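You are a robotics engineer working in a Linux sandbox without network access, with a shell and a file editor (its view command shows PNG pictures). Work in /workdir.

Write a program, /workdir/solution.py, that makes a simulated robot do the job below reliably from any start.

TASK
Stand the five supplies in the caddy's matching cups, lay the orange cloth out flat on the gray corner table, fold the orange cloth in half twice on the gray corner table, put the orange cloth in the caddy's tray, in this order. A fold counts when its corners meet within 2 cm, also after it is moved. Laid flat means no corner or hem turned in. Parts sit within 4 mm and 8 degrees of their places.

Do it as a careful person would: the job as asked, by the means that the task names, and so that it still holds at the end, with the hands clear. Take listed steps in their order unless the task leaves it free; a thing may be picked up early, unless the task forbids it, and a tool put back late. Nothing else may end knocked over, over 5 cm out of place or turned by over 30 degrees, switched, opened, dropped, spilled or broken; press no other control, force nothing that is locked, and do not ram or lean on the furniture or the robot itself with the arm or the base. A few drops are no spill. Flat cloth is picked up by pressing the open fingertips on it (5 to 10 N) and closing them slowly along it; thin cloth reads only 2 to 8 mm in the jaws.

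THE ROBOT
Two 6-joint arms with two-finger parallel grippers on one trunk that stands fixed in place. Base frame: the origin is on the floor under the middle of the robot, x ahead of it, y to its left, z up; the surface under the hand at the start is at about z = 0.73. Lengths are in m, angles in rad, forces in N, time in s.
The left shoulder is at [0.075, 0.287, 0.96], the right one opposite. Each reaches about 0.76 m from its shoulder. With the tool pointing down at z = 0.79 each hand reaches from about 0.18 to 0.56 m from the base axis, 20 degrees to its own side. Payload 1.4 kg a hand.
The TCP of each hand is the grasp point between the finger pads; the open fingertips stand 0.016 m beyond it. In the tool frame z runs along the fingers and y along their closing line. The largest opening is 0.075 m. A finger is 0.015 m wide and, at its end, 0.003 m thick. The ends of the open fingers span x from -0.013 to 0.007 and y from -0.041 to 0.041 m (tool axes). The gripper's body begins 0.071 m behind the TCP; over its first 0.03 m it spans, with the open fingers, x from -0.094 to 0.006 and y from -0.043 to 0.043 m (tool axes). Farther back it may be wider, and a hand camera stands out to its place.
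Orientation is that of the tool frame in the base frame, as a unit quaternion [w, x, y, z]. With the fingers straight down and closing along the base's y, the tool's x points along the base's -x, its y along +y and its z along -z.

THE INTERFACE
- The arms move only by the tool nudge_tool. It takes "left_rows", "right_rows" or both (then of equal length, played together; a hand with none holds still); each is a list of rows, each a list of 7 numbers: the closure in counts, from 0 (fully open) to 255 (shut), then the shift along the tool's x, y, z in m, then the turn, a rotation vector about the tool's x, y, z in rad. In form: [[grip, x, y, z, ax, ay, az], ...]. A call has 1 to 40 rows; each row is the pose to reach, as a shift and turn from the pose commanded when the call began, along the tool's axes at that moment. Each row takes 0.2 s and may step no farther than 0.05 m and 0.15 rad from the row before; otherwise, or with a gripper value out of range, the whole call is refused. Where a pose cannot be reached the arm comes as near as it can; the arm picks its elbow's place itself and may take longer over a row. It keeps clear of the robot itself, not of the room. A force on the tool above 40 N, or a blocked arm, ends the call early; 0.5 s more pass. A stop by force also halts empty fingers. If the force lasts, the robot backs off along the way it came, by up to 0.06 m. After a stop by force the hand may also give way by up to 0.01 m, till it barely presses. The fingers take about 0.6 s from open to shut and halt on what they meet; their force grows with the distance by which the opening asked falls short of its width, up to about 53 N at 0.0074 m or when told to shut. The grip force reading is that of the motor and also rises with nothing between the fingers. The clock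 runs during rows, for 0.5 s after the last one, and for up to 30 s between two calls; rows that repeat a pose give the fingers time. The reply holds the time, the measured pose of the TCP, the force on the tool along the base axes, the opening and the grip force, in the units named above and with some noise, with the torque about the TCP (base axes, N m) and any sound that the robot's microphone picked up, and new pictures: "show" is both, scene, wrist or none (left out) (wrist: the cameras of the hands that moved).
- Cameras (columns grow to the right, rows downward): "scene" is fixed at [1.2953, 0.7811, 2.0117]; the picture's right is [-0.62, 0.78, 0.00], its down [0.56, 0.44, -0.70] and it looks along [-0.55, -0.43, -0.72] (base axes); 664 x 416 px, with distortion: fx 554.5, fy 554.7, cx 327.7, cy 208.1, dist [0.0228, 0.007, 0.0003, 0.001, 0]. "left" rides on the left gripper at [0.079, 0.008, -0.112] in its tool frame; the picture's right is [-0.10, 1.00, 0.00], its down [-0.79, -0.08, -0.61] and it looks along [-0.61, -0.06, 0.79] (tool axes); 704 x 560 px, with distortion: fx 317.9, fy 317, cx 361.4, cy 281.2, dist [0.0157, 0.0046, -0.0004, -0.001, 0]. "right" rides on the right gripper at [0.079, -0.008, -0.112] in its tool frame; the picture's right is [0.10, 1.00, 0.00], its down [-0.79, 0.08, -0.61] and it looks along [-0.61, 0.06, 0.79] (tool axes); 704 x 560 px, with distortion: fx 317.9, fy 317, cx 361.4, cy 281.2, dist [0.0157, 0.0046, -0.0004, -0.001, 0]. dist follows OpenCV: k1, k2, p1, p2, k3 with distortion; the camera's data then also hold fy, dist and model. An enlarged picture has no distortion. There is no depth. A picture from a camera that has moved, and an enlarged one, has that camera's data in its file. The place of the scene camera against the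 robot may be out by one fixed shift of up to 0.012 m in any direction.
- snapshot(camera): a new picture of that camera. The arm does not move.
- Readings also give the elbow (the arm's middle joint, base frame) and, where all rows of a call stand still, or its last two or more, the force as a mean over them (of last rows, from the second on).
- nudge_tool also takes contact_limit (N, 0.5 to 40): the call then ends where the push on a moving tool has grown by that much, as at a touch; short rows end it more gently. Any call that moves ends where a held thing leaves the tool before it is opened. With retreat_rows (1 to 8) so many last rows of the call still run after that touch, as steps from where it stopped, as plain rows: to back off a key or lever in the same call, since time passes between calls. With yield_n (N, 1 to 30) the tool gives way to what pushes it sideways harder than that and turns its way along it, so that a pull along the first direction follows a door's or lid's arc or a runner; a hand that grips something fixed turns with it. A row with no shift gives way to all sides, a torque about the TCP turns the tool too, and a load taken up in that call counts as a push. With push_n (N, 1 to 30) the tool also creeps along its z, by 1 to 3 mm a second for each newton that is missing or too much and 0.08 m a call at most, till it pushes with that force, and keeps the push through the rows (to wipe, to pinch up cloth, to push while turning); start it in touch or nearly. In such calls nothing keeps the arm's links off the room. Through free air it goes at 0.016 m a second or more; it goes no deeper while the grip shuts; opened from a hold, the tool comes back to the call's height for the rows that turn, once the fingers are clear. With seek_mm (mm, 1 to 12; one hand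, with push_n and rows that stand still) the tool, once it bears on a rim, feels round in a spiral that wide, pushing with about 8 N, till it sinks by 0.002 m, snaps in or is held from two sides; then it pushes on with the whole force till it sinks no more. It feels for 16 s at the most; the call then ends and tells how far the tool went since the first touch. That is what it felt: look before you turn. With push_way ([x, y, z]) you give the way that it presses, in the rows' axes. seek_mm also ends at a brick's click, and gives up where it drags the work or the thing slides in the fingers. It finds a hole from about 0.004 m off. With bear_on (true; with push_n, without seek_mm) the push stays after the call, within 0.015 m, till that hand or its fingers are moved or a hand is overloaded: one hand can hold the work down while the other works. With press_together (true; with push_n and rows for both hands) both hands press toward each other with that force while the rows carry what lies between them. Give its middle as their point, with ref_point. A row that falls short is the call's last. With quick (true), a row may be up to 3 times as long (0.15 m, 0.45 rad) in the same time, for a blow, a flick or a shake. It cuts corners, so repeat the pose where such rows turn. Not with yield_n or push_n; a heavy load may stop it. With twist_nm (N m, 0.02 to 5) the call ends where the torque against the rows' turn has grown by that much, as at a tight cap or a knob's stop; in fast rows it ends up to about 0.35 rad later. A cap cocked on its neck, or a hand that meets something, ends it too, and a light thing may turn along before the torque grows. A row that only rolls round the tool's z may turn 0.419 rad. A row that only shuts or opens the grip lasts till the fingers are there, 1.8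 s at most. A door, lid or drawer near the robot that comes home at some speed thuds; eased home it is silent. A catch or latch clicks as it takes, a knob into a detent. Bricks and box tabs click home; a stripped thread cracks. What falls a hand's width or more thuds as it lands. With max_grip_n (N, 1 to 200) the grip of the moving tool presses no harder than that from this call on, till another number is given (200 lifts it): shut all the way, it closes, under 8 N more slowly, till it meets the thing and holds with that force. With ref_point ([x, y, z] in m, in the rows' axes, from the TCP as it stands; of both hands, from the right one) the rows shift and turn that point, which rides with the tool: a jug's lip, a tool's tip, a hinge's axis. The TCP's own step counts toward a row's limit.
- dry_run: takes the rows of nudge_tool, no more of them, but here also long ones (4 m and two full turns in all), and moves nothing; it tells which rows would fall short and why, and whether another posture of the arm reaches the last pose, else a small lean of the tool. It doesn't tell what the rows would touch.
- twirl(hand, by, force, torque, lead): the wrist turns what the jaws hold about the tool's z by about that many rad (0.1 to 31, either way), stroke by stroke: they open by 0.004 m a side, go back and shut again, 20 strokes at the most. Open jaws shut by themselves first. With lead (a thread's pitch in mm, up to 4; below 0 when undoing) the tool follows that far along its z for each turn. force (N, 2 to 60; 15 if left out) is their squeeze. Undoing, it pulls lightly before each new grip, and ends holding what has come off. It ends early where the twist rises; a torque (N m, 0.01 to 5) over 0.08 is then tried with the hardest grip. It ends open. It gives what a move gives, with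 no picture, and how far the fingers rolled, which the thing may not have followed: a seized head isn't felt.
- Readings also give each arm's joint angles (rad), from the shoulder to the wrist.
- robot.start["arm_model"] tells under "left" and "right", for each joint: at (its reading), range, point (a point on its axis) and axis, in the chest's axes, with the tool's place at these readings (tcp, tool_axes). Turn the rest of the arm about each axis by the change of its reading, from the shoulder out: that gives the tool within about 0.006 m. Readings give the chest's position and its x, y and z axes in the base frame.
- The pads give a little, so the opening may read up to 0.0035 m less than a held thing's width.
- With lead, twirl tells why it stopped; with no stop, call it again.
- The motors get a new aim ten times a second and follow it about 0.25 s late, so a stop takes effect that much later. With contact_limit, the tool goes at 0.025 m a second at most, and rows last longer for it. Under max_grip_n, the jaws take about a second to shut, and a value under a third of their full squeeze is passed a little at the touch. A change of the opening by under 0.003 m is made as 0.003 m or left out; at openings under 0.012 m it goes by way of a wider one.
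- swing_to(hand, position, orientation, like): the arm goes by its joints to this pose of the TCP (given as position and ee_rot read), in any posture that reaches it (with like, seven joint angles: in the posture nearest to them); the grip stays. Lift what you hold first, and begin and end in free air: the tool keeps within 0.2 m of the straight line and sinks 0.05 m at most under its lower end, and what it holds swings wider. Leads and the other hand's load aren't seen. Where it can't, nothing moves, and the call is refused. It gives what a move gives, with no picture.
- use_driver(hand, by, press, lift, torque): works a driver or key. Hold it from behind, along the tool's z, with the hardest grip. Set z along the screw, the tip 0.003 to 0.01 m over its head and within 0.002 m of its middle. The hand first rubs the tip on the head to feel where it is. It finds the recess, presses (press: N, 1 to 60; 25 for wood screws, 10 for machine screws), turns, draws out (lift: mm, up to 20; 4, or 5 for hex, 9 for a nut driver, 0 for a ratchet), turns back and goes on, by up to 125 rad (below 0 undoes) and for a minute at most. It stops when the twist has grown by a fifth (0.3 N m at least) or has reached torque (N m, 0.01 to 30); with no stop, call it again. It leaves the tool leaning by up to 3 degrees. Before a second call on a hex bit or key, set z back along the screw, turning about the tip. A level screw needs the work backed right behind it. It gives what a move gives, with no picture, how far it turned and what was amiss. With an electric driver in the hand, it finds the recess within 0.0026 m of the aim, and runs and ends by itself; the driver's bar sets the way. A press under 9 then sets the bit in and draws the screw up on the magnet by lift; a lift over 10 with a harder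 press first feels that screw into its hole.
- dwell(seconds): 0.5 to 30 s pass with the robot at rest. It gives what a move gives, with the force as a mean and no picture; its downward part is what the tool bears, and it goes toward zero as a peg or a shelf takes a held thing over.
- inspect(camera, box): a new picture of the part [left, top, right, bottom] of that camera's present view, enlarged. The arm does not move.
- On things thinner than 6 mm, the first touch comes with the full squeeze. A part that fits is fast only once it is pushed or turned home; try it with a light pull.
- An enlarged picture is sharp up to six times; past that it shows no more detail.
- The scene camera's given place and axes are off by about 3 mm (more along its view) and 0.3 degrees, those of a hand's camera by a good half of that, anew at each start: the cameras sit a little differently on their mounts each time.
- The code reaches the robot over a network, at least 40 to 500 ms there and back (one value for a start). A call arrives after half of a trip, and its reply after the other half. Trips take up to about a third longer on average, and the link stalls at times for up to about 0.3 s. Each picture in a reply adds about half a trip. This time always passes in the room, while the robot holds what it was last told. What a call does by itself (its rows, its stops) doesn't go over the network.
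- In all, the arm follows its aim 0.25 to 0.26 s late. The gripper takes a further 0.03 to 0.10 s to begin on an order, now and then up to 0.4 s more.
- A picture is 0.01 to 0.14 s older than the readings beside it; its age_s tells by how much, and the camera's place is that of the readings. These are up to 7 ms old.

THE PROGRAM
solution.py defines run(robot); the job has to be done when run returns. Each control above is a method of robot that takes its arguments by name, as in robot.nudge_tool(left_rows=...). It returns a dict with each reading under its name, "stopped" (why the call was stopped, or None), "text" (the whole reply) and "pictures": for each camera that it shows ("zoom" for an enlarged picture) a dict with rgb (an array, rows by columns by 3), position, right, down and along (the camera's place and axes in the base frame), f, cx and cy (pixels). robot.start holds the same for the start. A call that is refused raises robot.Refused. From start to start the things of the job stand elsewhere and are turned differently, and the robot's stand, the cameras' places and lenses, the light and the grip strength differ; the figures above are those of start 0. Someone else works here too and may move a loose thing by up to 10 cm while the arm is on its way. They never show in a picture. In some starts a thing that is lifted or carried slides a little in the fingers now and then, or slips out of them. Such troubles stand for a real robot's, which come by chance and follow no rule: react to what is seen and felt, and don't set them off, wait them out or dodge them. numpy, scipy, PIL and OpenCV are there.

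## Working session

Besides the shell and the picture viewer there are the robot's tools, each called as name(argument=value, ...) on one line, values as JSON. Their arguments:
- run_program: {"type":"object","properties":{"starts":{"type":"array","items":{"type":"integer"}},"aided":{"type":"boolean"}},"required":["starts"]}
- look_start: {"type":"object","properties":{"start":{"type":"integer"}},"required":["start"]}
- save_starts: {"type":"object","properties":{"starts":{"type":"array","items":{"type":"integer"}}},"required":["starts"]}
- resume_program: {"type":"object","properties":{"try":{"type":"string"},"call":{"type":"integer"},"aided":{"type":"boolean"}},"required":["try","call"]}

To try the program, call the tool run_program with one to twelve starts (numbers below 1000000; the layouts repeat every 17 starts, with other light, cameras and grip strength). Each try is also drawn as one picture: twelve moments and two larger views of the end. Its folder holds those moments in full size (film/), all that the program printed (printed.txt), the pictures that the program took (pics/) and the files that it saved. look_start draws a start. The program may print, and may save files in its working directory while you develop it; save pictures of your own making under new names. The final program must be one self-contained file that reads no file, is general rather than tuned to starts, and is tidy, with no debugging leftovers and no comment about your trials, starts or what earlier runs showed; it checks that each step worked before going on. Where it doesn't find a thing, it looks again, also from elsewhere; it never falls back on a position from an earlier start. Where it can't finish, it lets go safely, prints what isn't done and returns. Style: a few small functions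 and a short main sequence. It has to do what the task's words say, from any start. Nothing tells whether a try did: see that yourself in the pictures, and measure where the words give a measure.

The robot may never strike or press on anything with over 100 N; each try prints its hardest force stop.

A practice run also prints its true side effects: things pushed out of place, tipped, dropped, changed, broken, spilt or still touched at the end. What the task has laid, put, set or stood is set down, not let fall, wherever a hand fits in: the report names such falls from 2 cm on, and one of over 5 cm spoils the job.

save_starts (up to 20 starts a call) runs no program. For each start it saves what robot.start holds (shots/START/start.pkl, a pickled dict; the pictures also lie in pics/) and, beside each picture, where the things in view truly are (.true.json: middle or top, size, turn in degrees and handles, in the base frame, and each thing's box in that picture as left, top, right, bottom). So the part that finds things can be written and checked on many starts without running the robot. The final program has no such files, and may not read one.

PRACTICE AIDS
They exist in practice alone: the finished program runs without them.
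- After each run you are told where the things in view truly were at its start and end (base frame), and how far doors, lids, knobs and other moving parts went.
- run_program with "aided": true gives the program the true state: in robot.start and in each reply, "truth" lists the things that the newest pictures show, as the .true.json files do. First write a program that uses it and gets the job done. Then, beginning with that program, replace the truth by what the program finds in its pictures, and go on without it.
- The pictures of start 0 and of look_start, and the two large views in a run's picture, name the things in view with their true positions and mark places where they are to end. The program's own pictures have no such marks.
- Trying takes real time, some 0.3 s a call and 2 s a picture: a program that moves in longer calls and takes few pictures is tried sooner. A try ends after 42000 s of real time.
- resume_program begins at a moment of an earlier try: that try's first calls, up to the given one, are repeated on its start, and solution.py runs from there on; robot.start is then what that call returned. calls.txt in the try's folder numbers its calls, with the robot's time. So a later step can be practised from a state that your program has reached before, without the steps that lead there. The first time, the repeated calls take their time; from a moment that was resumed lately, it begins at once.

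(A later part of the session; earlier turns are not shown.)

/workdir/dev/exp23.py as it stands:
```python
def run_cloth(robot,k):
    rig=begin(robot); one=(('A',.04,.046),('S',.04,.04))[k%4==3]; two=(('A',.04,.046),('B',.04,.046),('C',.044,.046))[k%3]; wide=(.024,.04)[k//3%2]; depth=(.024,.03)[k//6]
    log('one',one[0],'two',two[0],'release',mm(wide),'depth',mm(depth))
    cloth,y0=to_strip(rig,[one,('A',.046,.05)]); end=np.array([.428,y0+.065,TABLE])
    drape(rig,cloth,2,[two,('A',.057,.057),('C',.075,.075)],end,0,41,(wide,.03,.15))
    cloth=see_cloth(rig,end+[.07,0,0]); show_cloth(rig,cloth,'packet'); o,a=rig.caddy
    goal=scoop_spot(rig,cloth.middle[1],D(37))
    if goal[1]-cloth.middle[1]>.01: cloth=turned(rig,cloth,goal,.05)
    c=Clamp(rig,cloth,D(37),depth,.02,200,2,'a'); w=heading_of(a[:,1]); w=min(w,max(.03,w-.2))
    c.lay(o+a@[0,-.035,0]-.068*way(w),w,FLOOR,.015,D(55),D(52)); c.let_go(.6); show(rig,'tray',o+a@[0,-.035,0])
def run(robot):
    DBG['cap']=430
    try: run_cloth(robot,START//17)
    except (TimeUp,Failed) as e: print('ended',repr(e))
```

```bash
cd /workdir; for s in runs/032_start*; do echo "== $s"; cut -c1-200 $s/log.txt; done | head -400
```

```text
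== runs/032_start0
47 one A two A release 24 depth 24
82  tilts [17,17] twist [0,0] yaw -7 [397,92]
96  nip R 40 (296,6) [10] [[-2,0,-1]] [2.3] drawn [18,-23,-1,0] [-7,-10,-8,-9]
109  nip L 46 (303,1) [9] [[-2,0,3]] [2.3] drawn [16,-22,23,-17] [4,-3,4,-2]
113  hang (51,17) (55,17) span 268 [2.1,2.1]
113 hang1 [[-7,5,-7],[-14,7,-6]] top 184
129 fold1 [[0,3,-1],[3,4,-4]] top 16
138 one sides [146,304,144,298] mid [456,231] yaw 0
162 turned sides [285,143,303,148] mid [374,149] yaw -5
164 strip [[-2,-1],[-4,5]] top 16
169  tilts [34,34] twist [0,0] yaw -4 [377,91]
184  nip R 40 (288,-23) [10] [[1,-1,0]] [1.9] drawn [0,0,5,-6] [-5,-8,-7,-11]
196  nip L 46 (297,12) [12] [[-1,0,4]] [10.9] drawn [21,-18,39,-42] [15,11,22,19]
219  undone [1,-6,-25,19]
232  nip R 57 (312,3) [9] [[1,2,0]] [2.5] drawn [-3,-8,18,-27] [-22,-16,-16,-7]
244  nip L 57 (294,11) [12] [[1,1,4]] [44.3] drawn [6,-11,27,-40] [-17,-10,-12,3]
291  undone [-5,-5,-29,15]
306  nip L 75 (298,8) [13] [[2,2,4]] [4.2] drawn [43,-41,62,-71] [25,24,24,28]
319  nip R 75 (None,-17) [7] [[0,-1,1]] [45.4] drawn [43,-30,70,-60] [25,8,28,19]
324  hang (51,34) (55,34) span 81 [44.7,3.2]
324 hang2 =74/40 [[-18,-19,80],[8,-4,47],[15,4,58],[-7,19,116]] top 196
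330 MOVE stopped in row 18 (right hand): the held thing left the tool; the commanded pose is now th
331  low (41,34) (41,34)
331 held2 =65/65 [[-27,-9,1],[29,5,1],[31,-4,3],[-34,8,1]] top 42
341 fold2 =66/66 [[-29,-8,1],[30,3,1],[32,-5,3],[-33,10,1]] top 33
349 packet sides [146,134,156,154] mid [486,172] yaw 37
349 spot [505,172] 0
349  nose [467,52] [376,181] len 170
370 MOVE stopped in row 6 (right hand): the force on the tool passed its limit at 40 N (the reading
376  scoop r 68 h 0 tip [5,4,0] 1 moved [-1,-2] w 2.1 [16,7,18] 
394  scoop l 37 h 0 tip [19,13,2] 0 moved [0,-2] w 2.7 [26,20,13] 
402  hang 55 55 [2.3,2.7] [[13,12,-139],[-13,21,-98],[25,-4,-137],[27,43,-83]]
408 aheld =59/55 [[-21,5,5],[19,-4,25],[20,-21,26],[-17,20,5]] top 43
408  laid 60 52
419 tray =58/55 [[-21,8,5],[19,-6,23],[17,-24,25],[-15,22,5]] top 40
== runs/032_start108
46 one A two A release 24 depth 30
82  tilts [21,17] twist [0,0] yaw -9 [398,141]
98  nip R 40 (300,6) [5] [[0,-2,2]] [2.0] drawn [21,-19,0,0] [-11,-10,-11,-9]
112  nip L 46 (304,2) [6] [[3,2,2]] [2.0] drawn [19,-15,18,-22] [-2,0,-2,0]
116  hang (47,21) (55,17) span 264 [2.0,2.0]
116 hang1 [[-17,7,-7],[-3,9,-9]] top 199
131 fold1 [[0,6,-1],[3,6,-4]] top 16
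140 one sides [146,306,142,296] mid [454,279] yaw -1
166 turned sides [290,145,307,148] mid [387,180] yaw -13
168 strip [[-6,0],[-6,4]] top 16
174  tilts [34,34] twist [0,0] yaw -14 [377,121]
187  nip R 40 (300,-20) [11] [[1,4,2]] [2.0] drawn [0,0,5,-9] [-7,-7,-9,-10]
202  nip L 46 (295,13) [8] [[-2,0,2]] [2.7] drawn [6,-6,60,-23] [4,-1,30,7]
210  undone [9,-2,-11,47]
224  nip R 57 (None,-22) [11] [[1,3,2]] [3.1] drawn [2,-11,43,-13] [-7,-31,12,-24]
237  nip L 57 (288,11) [10] [[6,-1,3]] [13.3] drawn [20,-26,70,-30] [15,-11,25,-5]
251  undone [-7,-18,-18,43]
266  nip L 75 (295,-2) [12] [[-1,1,1]] [5.4] drawn [35,-50,92,-51] [37,16,36,18]
283  nip R 75 (None,-40) [14] [[-2,7,12]] [9.9] drawn [35,-44,87,-44] [27,11,35,12]
288  hang (43,34) (55,34) span 78 [3.1,4.8]
288 hang2 =97/77 [[-17,38,112],[-22,17,25],[13,-33,53],[25,-22,57]] top 207
295  low (41,34) (41,34)
295 held2 =99/99 [[-54,34,2],[9,14,1],[21,-30,1],[22,-18,8]] top 44
305 fold2 =95/95 [[-50,35,1],[10,12,1],[21,-29,1],[21,-18,8]] top 43
313 packet sides [106,173,136,186] mid [480,185] yaw -5
313 spot [505,185] 0
313  nose [406,90] [412,278] len 147
340  scoop r 37 h 5 tip [31,-5,1] 3 moved [0,0] w 1.4 [45,-4,17] 
353 MOVE stopped in row 10 (left hand): the force on the tool passed its limit at 41 N (the reading
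363  scoop l 40 h -2 tip [4,-1,-1] 1 moved [5,-3] w 3.1 [7,0,11] 
370  hang 55 55 [1.4,3.1] [[5,-9,-173],[-15,26,-108],[-1,-137,-151],[32,-46,-120]]
376 aheld =164/162 [[-20,64,5],[17,36,25],[8,-96,25],[-5,-4,40]] top 65
376  laid 56 52
387 tray =164/163 [[3,68,5],[27,29,25],[-26,-93,24],[-6,-4,35]] top 64
== runs/032_start126
57 one S two B release 24 depth 30
99  tilts [17,17] twist [0,0] yaw -11 [396,84]
120  nip RL 40 (302,6) (304,-6) [6,13] [[-1,-3,1],[1,0,4]] [2.6,2.6] drawn [18,-16,21,-16] [1,0,1,0]
125  hang (47,17) (55,17) span 274 [2.3,2.3]
125 hang1 [[-21,5,-7],[0,7,-7]] top 200
144 fold1 [[-1,5,-1],[3,2,-2]] top 16
155 one sides [150,300,148,292] mid [455,228] yaw -1
186 turned sides [292,141,304,146] mid [376,143] yaw -6
189 strip [[-3,-1],[-2,9]] top 16
195  tilts [34,34] twist [0,0] yaw -6 [373,87]
211  nip R 40 (298,-20) [12] [[2,0,1]] [2.3] drawn [5,2,7,2] [-8,-30,-7,-31]
230  nip L 46 (298,25) [13] [[0,0,4]] [3.5] drawn [40,-14,37,-16] [19,-26,13,-26]
235  hang (47,34) (55,34) span 80 [2.3,2.9]
235 hang2 =92/91 [[-34,11,52],[-25,28,45],[5,-29,45],[55,-9,70]] top 227
244  low (41,34) (41,34)
244 held2 =94/94 [[-42,11,3],[-39,23,1],[43,-23,1],[38,-10,1]] top 26
256 fold2 =95/95 [[-44,10,4],[-41,22,1],[44,-21,1],[40,-10,2]] top 27
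267 packet sides [136,148,153,159] mid [495,134] yaw 1
267 spot [505,234] 100
291  nose [446,150] [431,312] len 153
330  scoop r 37 h 0 tip [27,10,-1] 3 moved [0,1] w 2.9 [39,-2,6] 
346 MOVE stopped in row 6 (left hand): the force on the tool passed its limit at 40 N (the readings
354  scoop l 37 h 2 tip [-2,-4,4] 0 moved [-2,-1] w 2.6 [7,2,19] 
362  hang 55 55 [2.9,2.6] [[-1,21,-128],[-7,0,-132],[23,-41,-133],[26,-30,-120]]
371 aheld =70/70 [[-18,21,5],[-5,33,16],[15,-35,14],[9,-20,9]] top 52
371  laid 60 52
384 tray =71/71 [[-18,18,5],[-11,32,18],[20,-32,14],[10,-17,10]] top 46
== runs/032_start144
46 one A two C release 24 depth 30
80  tilts [17,17] twist [0,0] yaw -8 [395,89]
94  nip R 40 (305,6) [11] [[1,5,5]] [2.3] drawn [24,-18,-2,0] [-10,-9,-10,-8]
108  nip L 46 (306,2) [11] [[0,1,3]] [2.3] drawn [20,-16,21,-20] [0,0,1,0]
112  hang (51,17) (55,17) span 257 [1.9,2.3]
112 hang1 [[-1,4,-8],[-16,6,-11]] top 176
128 fold1 [[1,4,-1],[4,5,-4]] top 16
137 one sides [148,304,148,294] mid [457,223] yaw -1
162 turned sides [294,147,304,148] mid [380,136] yaw -5
164 strip [[-3,1],[-4,8]] top 16
169  tilts [34,34] twist [0,0] yaw -6 [378,79]
184  nip L 44 (307,6) [10] [[2,0,4]] [3.4] drawn [20,-20,21,-19] [18,17,18,18]
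197  nip R 46 (301,2) [9] [[2,4,6]] [11.0] drawn [16,-19,19,-19] [0,10,1,11]
201  hang (51,34) (55,34) span 82 [8.4,3.0]
201 hang2 =49/49 [[-22,0,46],[-21,8,39],[17,-8,40],[27,-1,46]] top 186
208  low (41,34) (41,34)
208 held2 =48/48 [[-27,5,1],[-8,14,1],[18,-13,1],[18,-6,1]] top 31
219 fold2 =49/49 [[-28,5,1],[-9,14,1],[18,-13,1],[18,-5,1]] top 30
227 packet sides [145,164,128,157] mid [493,125] yaw -5
227 spot [530,125] 0
227  nose [410,54] [429,217] len 155
259  scoop r 37 h 4 tip [29,2,5] 3 moved [0,1] w 3.4 [41,-6,17] 
271 MOVE stopped in row 7 (left hand): the force on the tool passed its limit at 40 N (the readings
276  scoop l 37 h 3 tip [-5,-2,4] -1 moved [-4,4] w 2.3 [5,0,21] 
284  hang 55 55 [3.4,2.3] [[10,10,-138],[-5,1,-128],[26,-23,-139],[49,-12,-129]]
291 aheld =35/28 [[-7,8,5],[3,13,27],[-3,-15,26],[7,-7,34]] top 42
291  laid 80 52
294 MOVE fell short
300 tray =32/27 [[-6,9,5],[6,12,27],[-4,-14,26],[4,-5,33]] top 35
== runs/032_start162
51 one A two A release 40 depth 30
90  tilts [17,17] twist [0,0] yaw -8 [397,91]
108  nip R 40 (300,7) [8] [[-1,-3,1]] [2.5] drawn [21,-19,-1,0] [-9,-10,-10,-9]
123  nip L 46 (300,2) [9] [[-2,2,2]] [2.3] drawn [20,-18,20,-20] [0,-1,1,-2]
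128  hang (51,17) (55,17) span 263 [2.3,2.1]
128 hang1 [[-3,5,-7],[-24,7,-9]] top 189
146 fold1 [[-1,4,-1],[5,6,-3]] top 16
156 one sides [148,304,146,296] mid [455,232] yaw 0
183 turned sides [292,142,303,146] mid [376,150] yaw -2
185 strip [[-3,-1],[-4,8]] top 16
191  tilts [34,34] twist [0,0] yaw -3 [377,96]
208  nip R 40 (299,-20) [10] [[2,1,1]] [2.1] drawn [-1,-1,7,-9] [-6,-8,-9,-11]
224  nip L 46 (296,11) [10] [[-1,1,4]] [11.5] drawn [18,-16,29,-20] [11,8,14,7]
228  hang (55,34) (55,34) span 83 [2.1,8.5]
228 hang2 =39/37 [[-16,7,52],[-14,11,30],[13,-8,34],[17,-10,41]] top 184
236  low (41,34) (41,34)
236 held2 =47/47 [[-26,-3,1],[-8,12,1],[21,-5,6],[13,-3,10]] top 33
248 fold2 =48/48 [[-26,-4,1],[-8,12,1],[21,-5,4],[13,-3,10]] top 32
257 packet sides [138,172,139,162] mid [502,134] yaw 6
257 spot [505,234] 100
279  nose [446,142] [426,307] len 163
310  scoop r 37 h 2 tip [29,7,2] 3 moved [0,2] w 2.8 [40,3,14] 
325 MOVE stopped in row 8 (left hand): the force on the tool passed its limit at 40 N (the readings
331  scoop l 37 h 0 tip [-1,-4,2] 1 moved [-2,4] w 2.1 [7,3,18] 
340  hang 55 55 [2.8,2.1] [[-17,-48,-159],[-25,-19,-115],[7,-81,-156],[36,-29,-131]]
348 aheld =76/74 [[-27,16,5],[-10,-10,7],[29,-32,22],[8,26,27]] top 44
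348  laid 64 52
352 MOVE fell short
358 tray =76/74 [[-30,11,5],[-8,-11,7],[35,-25,22],[4,27,27]] top 44
== runs/032_start18
50 one A two B release 24 depth 24
90  tilts [17,17] twist [0,0] yaw -10 [385,90]
104  nip R 40 (303,8) [10] [[0,1,-1]] [2.4] drawn [18,-22,-1,1] [-7,-11,-8,-10]
119  nip L 46 (307,2) [12] [[-1,1,4]] [2.4] drawn [16,-22,21,-16] [3,-4,3,-3]
124  hang (55,17) (55,17) span 273 [1.9,2.4]
124 hang1 [[0,5,-5],[-16,6,-8]] top 190
141 fold1 [[-2,5,-1],[1,4,-3]] top 16
150 one sides [150,306,142,302] mid [456,227] yaw -2
177 turned sides [292,146,306,146] mid [370,148] yaw 0
179 strip [[-4,-2],[-5,2]] top 15
185  tilts [34,34] twist [0,0] yaw 0 [374,94]
200  nip R 40 (297,-6) [11] [[0,1,-1]] [2.2] drawn [-2,0,3,-4] [-11,-9,-14,-12]
216  nip L 46 (297,18) [11] [[-1,-1,3]] [3.0] drawn [16,-23,25,-38] [-3,8,-5,13]
242  undone [8,-9,-25,14]
257  nip R 57 (272,-18) [9] [[1,1,-1]] [4.1] drawn [21,-7,25,-21] [-39,1,-40,9]
275  nip L 57 (268,8) [23] [[15,-8,14]] [21.1] drawn [26,-29,36,-48] [-34,9,-33,16]
282 MOVE fell short
284  undone [-13,-54,-80,-5]
301  nip L 75 (None,-4) [15] [[-3,0,2]] [6.2] drawn [14,-83,18,-113] [-16,21,-20,32]
319  nip R 75 (None,-5) [4] [[1,0,1]] [4.6] drawn [25,-83,36,-111] [-34,21,-38,30]
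324  hang (55,34) (55,34) span 88 [4.3,5.1]
324 hang2 =119/78 [[-11,-36,50],[9,-35,40],[6,30,97],[-3,42,131]] top 213
332  low (41,34) (41,34)
332 held2 =125/125 [[13,-38,1],[51,-36,1],[-16,31,1],[-47,42,1]] top 41
343 fold2 =121/121 [[11,-40,1],[48,-37,1],[-18,31,1],[-42,45,1]] top 31
353 packet sides [115,143,127,197] mid [473,147] yaw -25
353 spot [505,147] 0
353  nose [378,93] [426,252] len 165
383  scoop r 40 h -3 tip [24,-4,-3] 2 moved [1,0] w 3.8 [33,-13,6] 
404  scoop l 40 h -1 tip [23,-7,-1] 11 moved [1,0] w 2.4 [29,-10,6] 
412  hang 55 55 [3.8,2.4] [[-25,-94,-155],[-17,-107,-131],[13,22,-46],[4,27,-28]]
419 MOVE fell short
420 aheld =157/157 [[47,-60,16],[36,-53,5],[-30,52,5],[-54,61,5]] top 66
420  laid 52 52
424 MOVE fell short
== runs/032_start180
50 one A two B release 40 depth 30
88  tilts [17,17] twist [0,0] yaw -11 [379,90]
104  nip R 40 (303,7) [12] [[-1,1,4]] [2.4] drawn [24,-19,-2,1] [-8,-8,-10,-7]
119  nip L 46 (305,1) [11] [[-1,1,3]] [2.4] drawn [20,-18,20,-17] [3,1,3,1]
124  hang (51,17) (55,17) span 263 [1.9,2.2]
124 hang1 [[-2,5,-7],[-20,6,-9]] top 181
141 fold1 [[-1,2,-1],[4,5,-3]] top 16
151 one sides [148,302,150,292] mid [458,229] yaw 0
178 turned sides [288,142,300,152] mid [381,154] yaw -1
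180 strip [[-2,-1],[-3,7]] top 16
186  tilts [34,34] twist [0,0] yaw -1 [384,99]
204  nip R 40 (303,-22) [12] [[0,0,5]] [2.2] drawn [0,0,6,-9] [-7,-8,-9,-10]
223  nip L 46 (297,8) [12] [[-8,1,3]] [3.6] drawn [18,-23,30,-38] [12,1,13,2]
237 MOVE fell short
239  undone [-11,-26,-29,2]
258  nip R 57 (265,-25) [12] [[0,2,5]] [10.1] drawn [-4,-38,13,-37] [-12,-28,-8,-22]
274  nip L 57 (266,12) [12] [[-3,0,3]] [45.6] drawn [5,-42,22,-42] [-2,-25,3,-20]
317  undone [-7,-33,-33,9]
335  nip L 75 (277,9) [13] [[2,1,3]] [9.1] drawn [46,-63,64,-63] [30,0,27,4]
350  nip R 75 (256,-8) [8] [[0,4,8]] [48.2] drawn [42,-62,61,-62] [26,-2,23,2]
355  hang (51,34) (55,34) span 67 [46.3,4.1]
355 hang2 =69/69 [[-39,-21,94],[-9,15,84],[21,4,97],[26,4,99]] top 216
363  low (41,34) (41,34)
363 held2 =36/36 [[-6,-21,1],[0,15,1],[8,-1,2],[0,8,4]] top 54
375 fold2 =73/73 [[-41,-5,1],[29,9,1],[32,-3,2],[-19,0,2]] top 47
381 packet sides [144,144,111,156] mid [412,180] yaw 22
381 spot [505,180] 0
381  nose [358,79] [343,245] len 155
409  scoop r 37 h 5 tip [27,11,4] 6 moved [-1,0] w 0.0 [44,-1,15] 
429  scoop l 40 h 1 tip [35,1,3] 5 moved [11,-5] w 4.1 [43,5,14] 
== runs/032_start198
47 one S two C release 40 depth 30
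85  tilts [17,17] twist [0,0] yaw -7 [392,100]
99  nip RL 40 (299,6) (305,-5) [10,14] [[1,-2,2],[-1,1,4]] [2.2,2.4] drawn [18,-19,18,-18] [0,0,0,-1]
104  hang (51,17) (55,17) span 271 [2.0,2.2]
104 hang1 [[-3,6,-6],[-23,6,-9]] top 185
119 fold1 [[-1,3,-1],[3,4,-4]] top 16
128 one sides [148,304,144,304] mid [456,226] yaw -1
154 turned sides [293,145,305,146] mid [383,132] yaw -7
156 strip [[-3,-1],[-4,6]] top 15
161  tilts [34,34] twist [0,0] yaw -8 [379,76]
176  nip L 44 (306,8) [11] [[2,0,3]] [2.2] drawn [8,-4,23,-17] [7,5,18,15]
189  nip R 46 (308,13) [9] [[1,1,3]] [10.0] drawn [4,-4,22,-16] [-22,-8,-16,3]
198  undone [14,9,-5,28]
212  nip R 57 (289,-13) [12] [[1,1,2]] [3.0] drawn [14,5,31,-7] [-10,-20,-6,-7]
227  nip L 57 (285,13) [7] [[0,-1,4]] [3.6] drawn [26,-13,59,-30] [2,2,16,15]
241  undone [-4,-5,-9,33]
256  nip L 75 (302,5) [15] [[0,0,3]] [5.2] drawn [36,-47,76,-46] [17,32,-19,35]
270  nip R 75 (281,15) [10] [[0,2,3]] [44.2] drawn [44,-27,88,-28] [14,3,-18,1]
274  hang (51,34) (55,34) span 82 [3.6,4.6]
274 hang2 =61/45 [[-26,-8,90],[-14,20,46],[19,-9,48],[19,-5,53]] top 195
281  low (41,34) (41,34)
281 held2 =74/74 [[-55,-1,3],[17,20,1],[19,-11,5],[18,-8,6]] top 35
291 fold2 =75/74 [[-54,1,1],[17,19,1],[20,-11,5],[19,-8,7]] top 39
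299 packet sides [148,110,137,170] mid [488,136] yaw 2
299 spot [530,136] 0
299  nose [417,43] [410,216] len 152
328  scoop r 37 h 1 tip [27,1,1] 3 moved [9,-3] w 1.2 [40,0,12] 
341 MOVE stopped in row 10 (left hand): the force on the tool passed its limit at 40 N (the reading
351  scoop l 37 h 2 tip [7,-6,2] -1 moved [7,-1] w 3.6 [15,3,20] 
358  hang 55 55 [1.2,3.6] [[25,16,-139],[22,-1,-119],[34,-27,-130],[36,-20,-124]]
364 MOVE fell short
365 aheld =69/63 [[-31,25,5],[15,13,15],[10,-23,34],[7,-15,35]] top 57
365  laid 80 56
376 tray =69/63 [[-29,28,5],[16,12,15],[9,-23,34],[6,-15,35]] top 47
== runs/032_start36
44 one A two C release 24 depth 24
82  tilts [17,17] twist [0,0] yaw -8 [394,96]
94  nip R 40 (306,6) [11] [[1,2,1]] [2.3] drawn [21,-20,-1,0] [-9,-8,-9,-9]
107  nip L 46 (313,2) [12] [[-3,0,5]] [2.6] drawn [18,-19,22,-17] [2,-1,2,-2]
111  hang (51,17) (55,17) span 273 [2.3,2.3]
111 hang1 [[-20,5,-6],[-20,7,-10]] top 186
127 fold1 [[-2,5,-1],[3,4,-4]] top 16
136 one sides [150,308,146,310] mid [459,221] yaw -1
161 turned sides [298,154,306,150] mid [379,131] yaw -2
163 strip [[-4,-2],[-5,4]] top 15
168  tilts [34,34] twist [0,0] yaw -2 [384,71]
182  nip L 44 (310,8) [12] [[3,-1,3]] [2.6] drawn [7,-4,28,-35] [7,5,21,28]
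195  nip R 46 (309,15) [9] [[1,1,2]] [10.9] drawn [6,-3,25,-31] [-17,-5,2,19]
203  undone [-6,-8,-38,14]
217  nip R 57 (311,9) [10] [[0,1,2]] [3.1] drawn [-4,-8,11,-35] [-50,-4,-36,19]
231  nip L 57 (None,1) [13] [[-1,1,4]] [3.6] drawn [27,-22,62,-59] [-11,6,2,25]
244  undone [2,-2,-37,30]
258  nip L 75 (303,6) [14] [[0,1,3]] [4.4] drawn [56,-32,84,-77] [34,13,31,30]
271  nip R 75 (None,-20) [8] [[2,3,2]] [46.0] drawn [59,-24,91,-67] [39,-3,34,22]
275  hang (51,34) (55,34) span 75 [45.8,3.6]
275 hang2 =56/54 [[-5,-29,74],[-19,24,62],[10,3,65],[16,2,70]] top 197
282  low (41,34) (41,34)
282 held2 =73/73 [[-10,-45,1],[-3,28,1],[10,6,2],[3,13,4]] top 42
288 MOVE fell short
293 fold2 =37/37 [[-23,-10,1],[-1,20,1],[11,-7,3],[14,-3,4]] top 55
298 packet sides [147,183,90,146] mid [387,178] yaw 12
298 spot [505,178] 0
298  nose [336,83] [351,247] len 138
324  scoop r 37 h 16 tip [24,0,0] 3 moved [-1,0] w 0.0 [36,-7,20] 
341  scoop l 37 h 2 tip [22,-1,10] 3 moved [3,-2] w 4.2 [32,-3,18] 
350  hang 55 55 [0.0,4.2] [[35,63,-29],[18,34,-11],[37,59,-160],[46,45,-158]]
357 aheld =162/161 [[-88,-13,5],[-55,5,24],[71,2,25],[72,6,24]] top 51
357  laid 84 60
368 tray =166/165 [[-89,-22,5],[-53,-3,25],[71,11,24],[72,15,23]] top 51
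== runs/032_start54
47 one S two A release 40 depth 24
86  tilts [17,17] twist [0,0] yaw -9 [380,101]
101  nip RL 40 (308,6) (304,-5) [11,12] [[1,4,7],[3,1,3]] [2.2,2.5] drawn [20,-18,28,-21] [5,3,6,4]
106  hang (51,17) (55,17) span 253 [1.9,2.2]
106 hang1 [[-5,6,-7],[-19,10,-12]] top 176
121 fold1 [[-1,6,-1],[1,7,-2]] top 24
130 one sides [148,308,142,290] mid [456,225] yaw 2
154 turned sides [289,146,306,150] mid [380,140] yaw -9
156 strip [[-6,0],[-7,3]] top 16
161  tilts [34,34] twist [0,0] yaw -9 [374,79]
175  nip R 40 (301,-14) [12] [[2,3,7]] [2.2] drawn [1,0,5,-4] [-4,-2,-5,-5]
189  nip L 46 (301,18) [6] [[4,2,5]] [11.8] drawn [19,-18,25,-21] [15,18,16,17]
194  hang (51,34) (55,34) span 85 [1.9,2.8]
194 hang2 =202/193 [[44,85,62],[-77,-48,1],[-9,-101,1],[41,65,43]] top 186
201  low (41,34) (41,34)
201 held2 =200/200 [[1,90,1],[-48,-50,1],[24,-109,1],[24,70,1]] top 41
211 fold2 =200/200 [[2,90,1],[-49,-50,1],[23,-109,1],[24,70,1]] top 40
219 packet sides [135,230,131,159] mid [502,106] yaw 14
219 spot [505,126] 20
236  nose [437,64] [425,238] len 164
268  scoop r 37 h 5 tip [27,3,11] 1 moved [0,0] w 3.1 [36,0,16] 
281 MOVE stopped in row 9 (left hand): the force on the tool passed its limit at 40 N (the readings
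286  scoop l 37 h -1 tip [-7,-4,0] 0 moved [-2,0] w 0.0 [5,2,18] 
295  hang 55 55 [3.1,0.0] [[-20,-157,-171],[-42,-91,-171],[-16,-205,-107],[21,-108,-154]]
301 MOVE fell short
302 aheld =174/174 [[-21,56,5],[16,-42,1],[-52,-76,32],[57,61,23]] top 54
302  laid 76 64
313 tray =180/180 [[-22,54,5],[16,-43,1],[-49,-79,31],[54,69,16]] top 42
== runs/032_start72
56 one A two B release 40 depth 24
98  tilts [17,17] twist [0,0] yaw -9 [387,128]
116  nip R 40 (304,7) [7] [[0,0,5]] [2.1] drawn [20,-20,0,-1] [-10,-10,-10,-8]
134  nip L 46 (309,1) [12] [[2,3,4]] [2.3] drawn [18,-14,18,-22] [-1,0,-1,2]
138  hang (43,17) (55,17) span 265 [2.1,2.1]
138 hang1 [[-20,8,-8],[1,9,-7]] top 191
157 fold1 [[-2,5,-1],[2,7,-4]] top 16
168 one sides [150,306,144,296] mid [459,263] yaw -0
197 turned sides [294,146,310,150] mid [380,179] yaw -1
199 strip [[-5,-1],[-7,3]] top 16
206  tilts [34,34] twist [0,0] yaw -1 [381,119]
223  nip R 40 (304,-15) [12] [[0,3,4]] [2.1] drawn [-2,-2,9,-11] [-24,-3,-24,-3]
244  nip L 46 (299,14) [12] [[-4,1,2]] [2.6] drawn [12,-20,37,-72] [-12,15,-10,31]
257  undone [14,-10,-64,36]
272  nip R 57 (297,8) [12] [[2,3,4]] [11.7] drawn [10,2,31,-48] [-23,6,-17,31]
289  nip L 57 (294,9) [10] [[-2,0,2]] [4.2] drawn [24,-16,52,-83] [-10,20,-1,41]
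297 MOVE fell short
300  undone [6,-1,-58,26]
320  nip L 75 (296,-3) [10] [[2,0,2]] [9.6] drawn [43,-41,61,-114] [18,40,15,47]
337  nip R 75 (None,-23) [8] [[3,4,5]] [4.7] drawn [38,-27,57,-98] [-6,20,-4,42]
342  hang (43,34) (55,34) span 77 [3.9,5.5]
342 hang2 =119/75 [[-11,-21,68],[-17,-22,32],[23,-5,43],[6,49,125]] top 199
351  low (41,34) (41,34)
351 held2 =115/115 [[-6,-21,1],[37,-27,1],[22,4,1],[-52,46,1]] top 36
363 fold2 =110/110 [[-8,-21,1],[35,-27,1],[21,3,1],[-47,46,1]] top 38
373 packet sides [145,173,127,148] mid [489,178] yaw 15
373 spot [530,178] 0
373  nose [430,82] [387,236] len 174
399 MOVE stopped in row 8 (right hand): the force on the tool passed its limit at 40 N (the reading
407  scoop r 37 h 3 tip [6,4,4] 0 moved [0,0] w 2.3 [15,3,18] 
== runs/032_start90
48 one A two C release 40 depth 24
84  tilts [17,17] twist [0,0] yaw -11 [390,84]
97  nip R 40 (299,6) [10] [[-1,2,1]] [2.2] drawn [21,-19,0,1] [-9,-9,-8,-8]
112  nip L 46 (305,1) [10] [[2,1,5]] [2.5] drawn [18,-17,19,-27] [0,1,2,1]
116  hang (51,17) (55,17) span 264 [2.2,2.2]
116 hang1 [[-1,4,-6],[-24,5,-10]] top 178
133 fold1 [[-2,3,-2],[7,4,-4]] top 16
142 one sides [146,304,148,302] mid [454,229] yaw 0
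168 turned sides [299,152,300,148] mid [369,152] yaw -2
170 strip [[-1,-3],[-4,10]] top 16
176  tilts [34,34] twist [0,0] yaw -3 [372,93]
189  nip L 44 (302,5) [16] [[-1,-2,5]] [2.2] drawn [28,-16,48,-17] [25,15,32,16]
205  nip R 46 (309,9) [10] [[-2,0,3]] [2.8] drawn [24,-15,43,-16] [9,9,18,10]
214  undone [1,-4,-3,18]
228  nip R 57 (292,-12) [12] [[1,1,2]] [3.6] drawn [-1,-4,16,-6] [-20,-10,-10,-14]
244  nip L 57 (295,18) [8] [[2,-1,6]] [8.4] drawn [15,-20,26,-22] [-4,5,1,3]
249  hang (55,34) (55,34) span 84 [3.4,3.4]
249 hang2 =64/61 [[-26,-6,56],[-24,8,34],[19,-12,37],[33,11,64]] top 194
256  low (41,34) (41,34)
256 held2 =89/89 [[-55,-21,1],[5,15,1],[34,-9,3],[17,13,2]] top 28
267 fold2 =91/91 [[-55,-22,1],[4,16,1],[34,-7,3],[18,14,3]] top 27
276 packet sides [146,152,138,148] mid [487,141] yaw -4
276 spot [505,161] 20
296  nose [440,67] [419,228] len 163
326  scoop r 37 h 4 tip [26,5,5] 2 moved [0,-1] w 3.1 [36,5,18] 
338 MOVE stopped in row 7 (left hand): the force on the tool passed its limit at 40 N (the readings
344  scoop l 37 h 2 tip [-3,-5,4] 0 moved [-6,2] w 2.0 [6,4,18] 
352  hang 55 55 [2.8,2.0] [[-6,-40,-159],[-14,-22,-122],[20,-53,-150],[37,-14,-130]]
359 aheld =64/56 [[-35,2,5],[21,-8,11],[13,-18,44],[1,24,33]] top 51
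359  laid 72 52
364 MOVE fell short
369 tray =64/56 [[-35,1,5],[21,-7,12],[13,-18,43],[2,23,27]] top 43
```

```bash
cd /workdir; ls; ls src dev; wc -l src/* dev/base*.py dev/exp23.py dev/dbg.py dev/sup.py
```

```text
dev
pics
runs
shots
solution.py
src
start0
dev:
base17.py
base18.py
base19.py
base20.py
base21.py
base22.py
base23.py
bld.sh
cal.pkl
core.py
dbg.py
exp1.py
exp10.py
exp11.py
exp12.py
exp13.py
exp14.py
exp15.py
exp16.py
exp17.py
exp18.py
exp19.py
exp2.py
exp20.py
exp21.py
exp22.py
exp23.py
exp3.py
exp4.py
exp5.py
exp6.py
exp7.py
exp8.py
exp9.py
fit3.pkl
free3.pkl
g1.py
lib0.py
lint.py
load.py
m1.py
m10.py
m11.py
m12.py
m2.py
m3.py
m4.py
m5.py
m6.py
m7.py
m8.py
m9.py
mk.sh
mock.py
ortho.py
prog.py
s1.png
s2.png
sheet.py
sim.py
state.py
sup.py
t1.py
t2.py
u1.py
u2.py
u3.py
u4.py
u5.py
u6.py
u7.py
u8.py
u9.py
v1.py
v2.py
v3.py
v4.py
v5.py
w1.py
w2.py
w3.py
w4.py
w5.py
x1.py
x10.py
x11.py
x12.py
x13.py
x2.py
x3.py
x4.py
x5.py
x6.py
x7.py
x8.py
x9.py
y1.py
y2.py
y3.py
y4.py
y5.py
y6.py
z1.py
z2.py
z3.py
z4.py
z5.py
z6.py
z7.py

src:
a_base.py
b_find.py
c_plan.py
d_supplies.py
e_see.py
f_cloth.py
   570 src/a_base.py
   162 src/b_find.py
   109 src/c_plan.py
   241 src/d_supplies.py
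    59 src/e_see.py
   129 src/f_cloth.py
    77 dev/base17.py
    75 dev/base18.py
    79 dev/base19.py
    86 dev/base20.py
    72 dev/base21.py
    94 dev/base22.py
    94 dev/base23.py
    14 dev/exp23.py
    59 dev/dbg.py
    24 dev/sup.py
  1944 total
```

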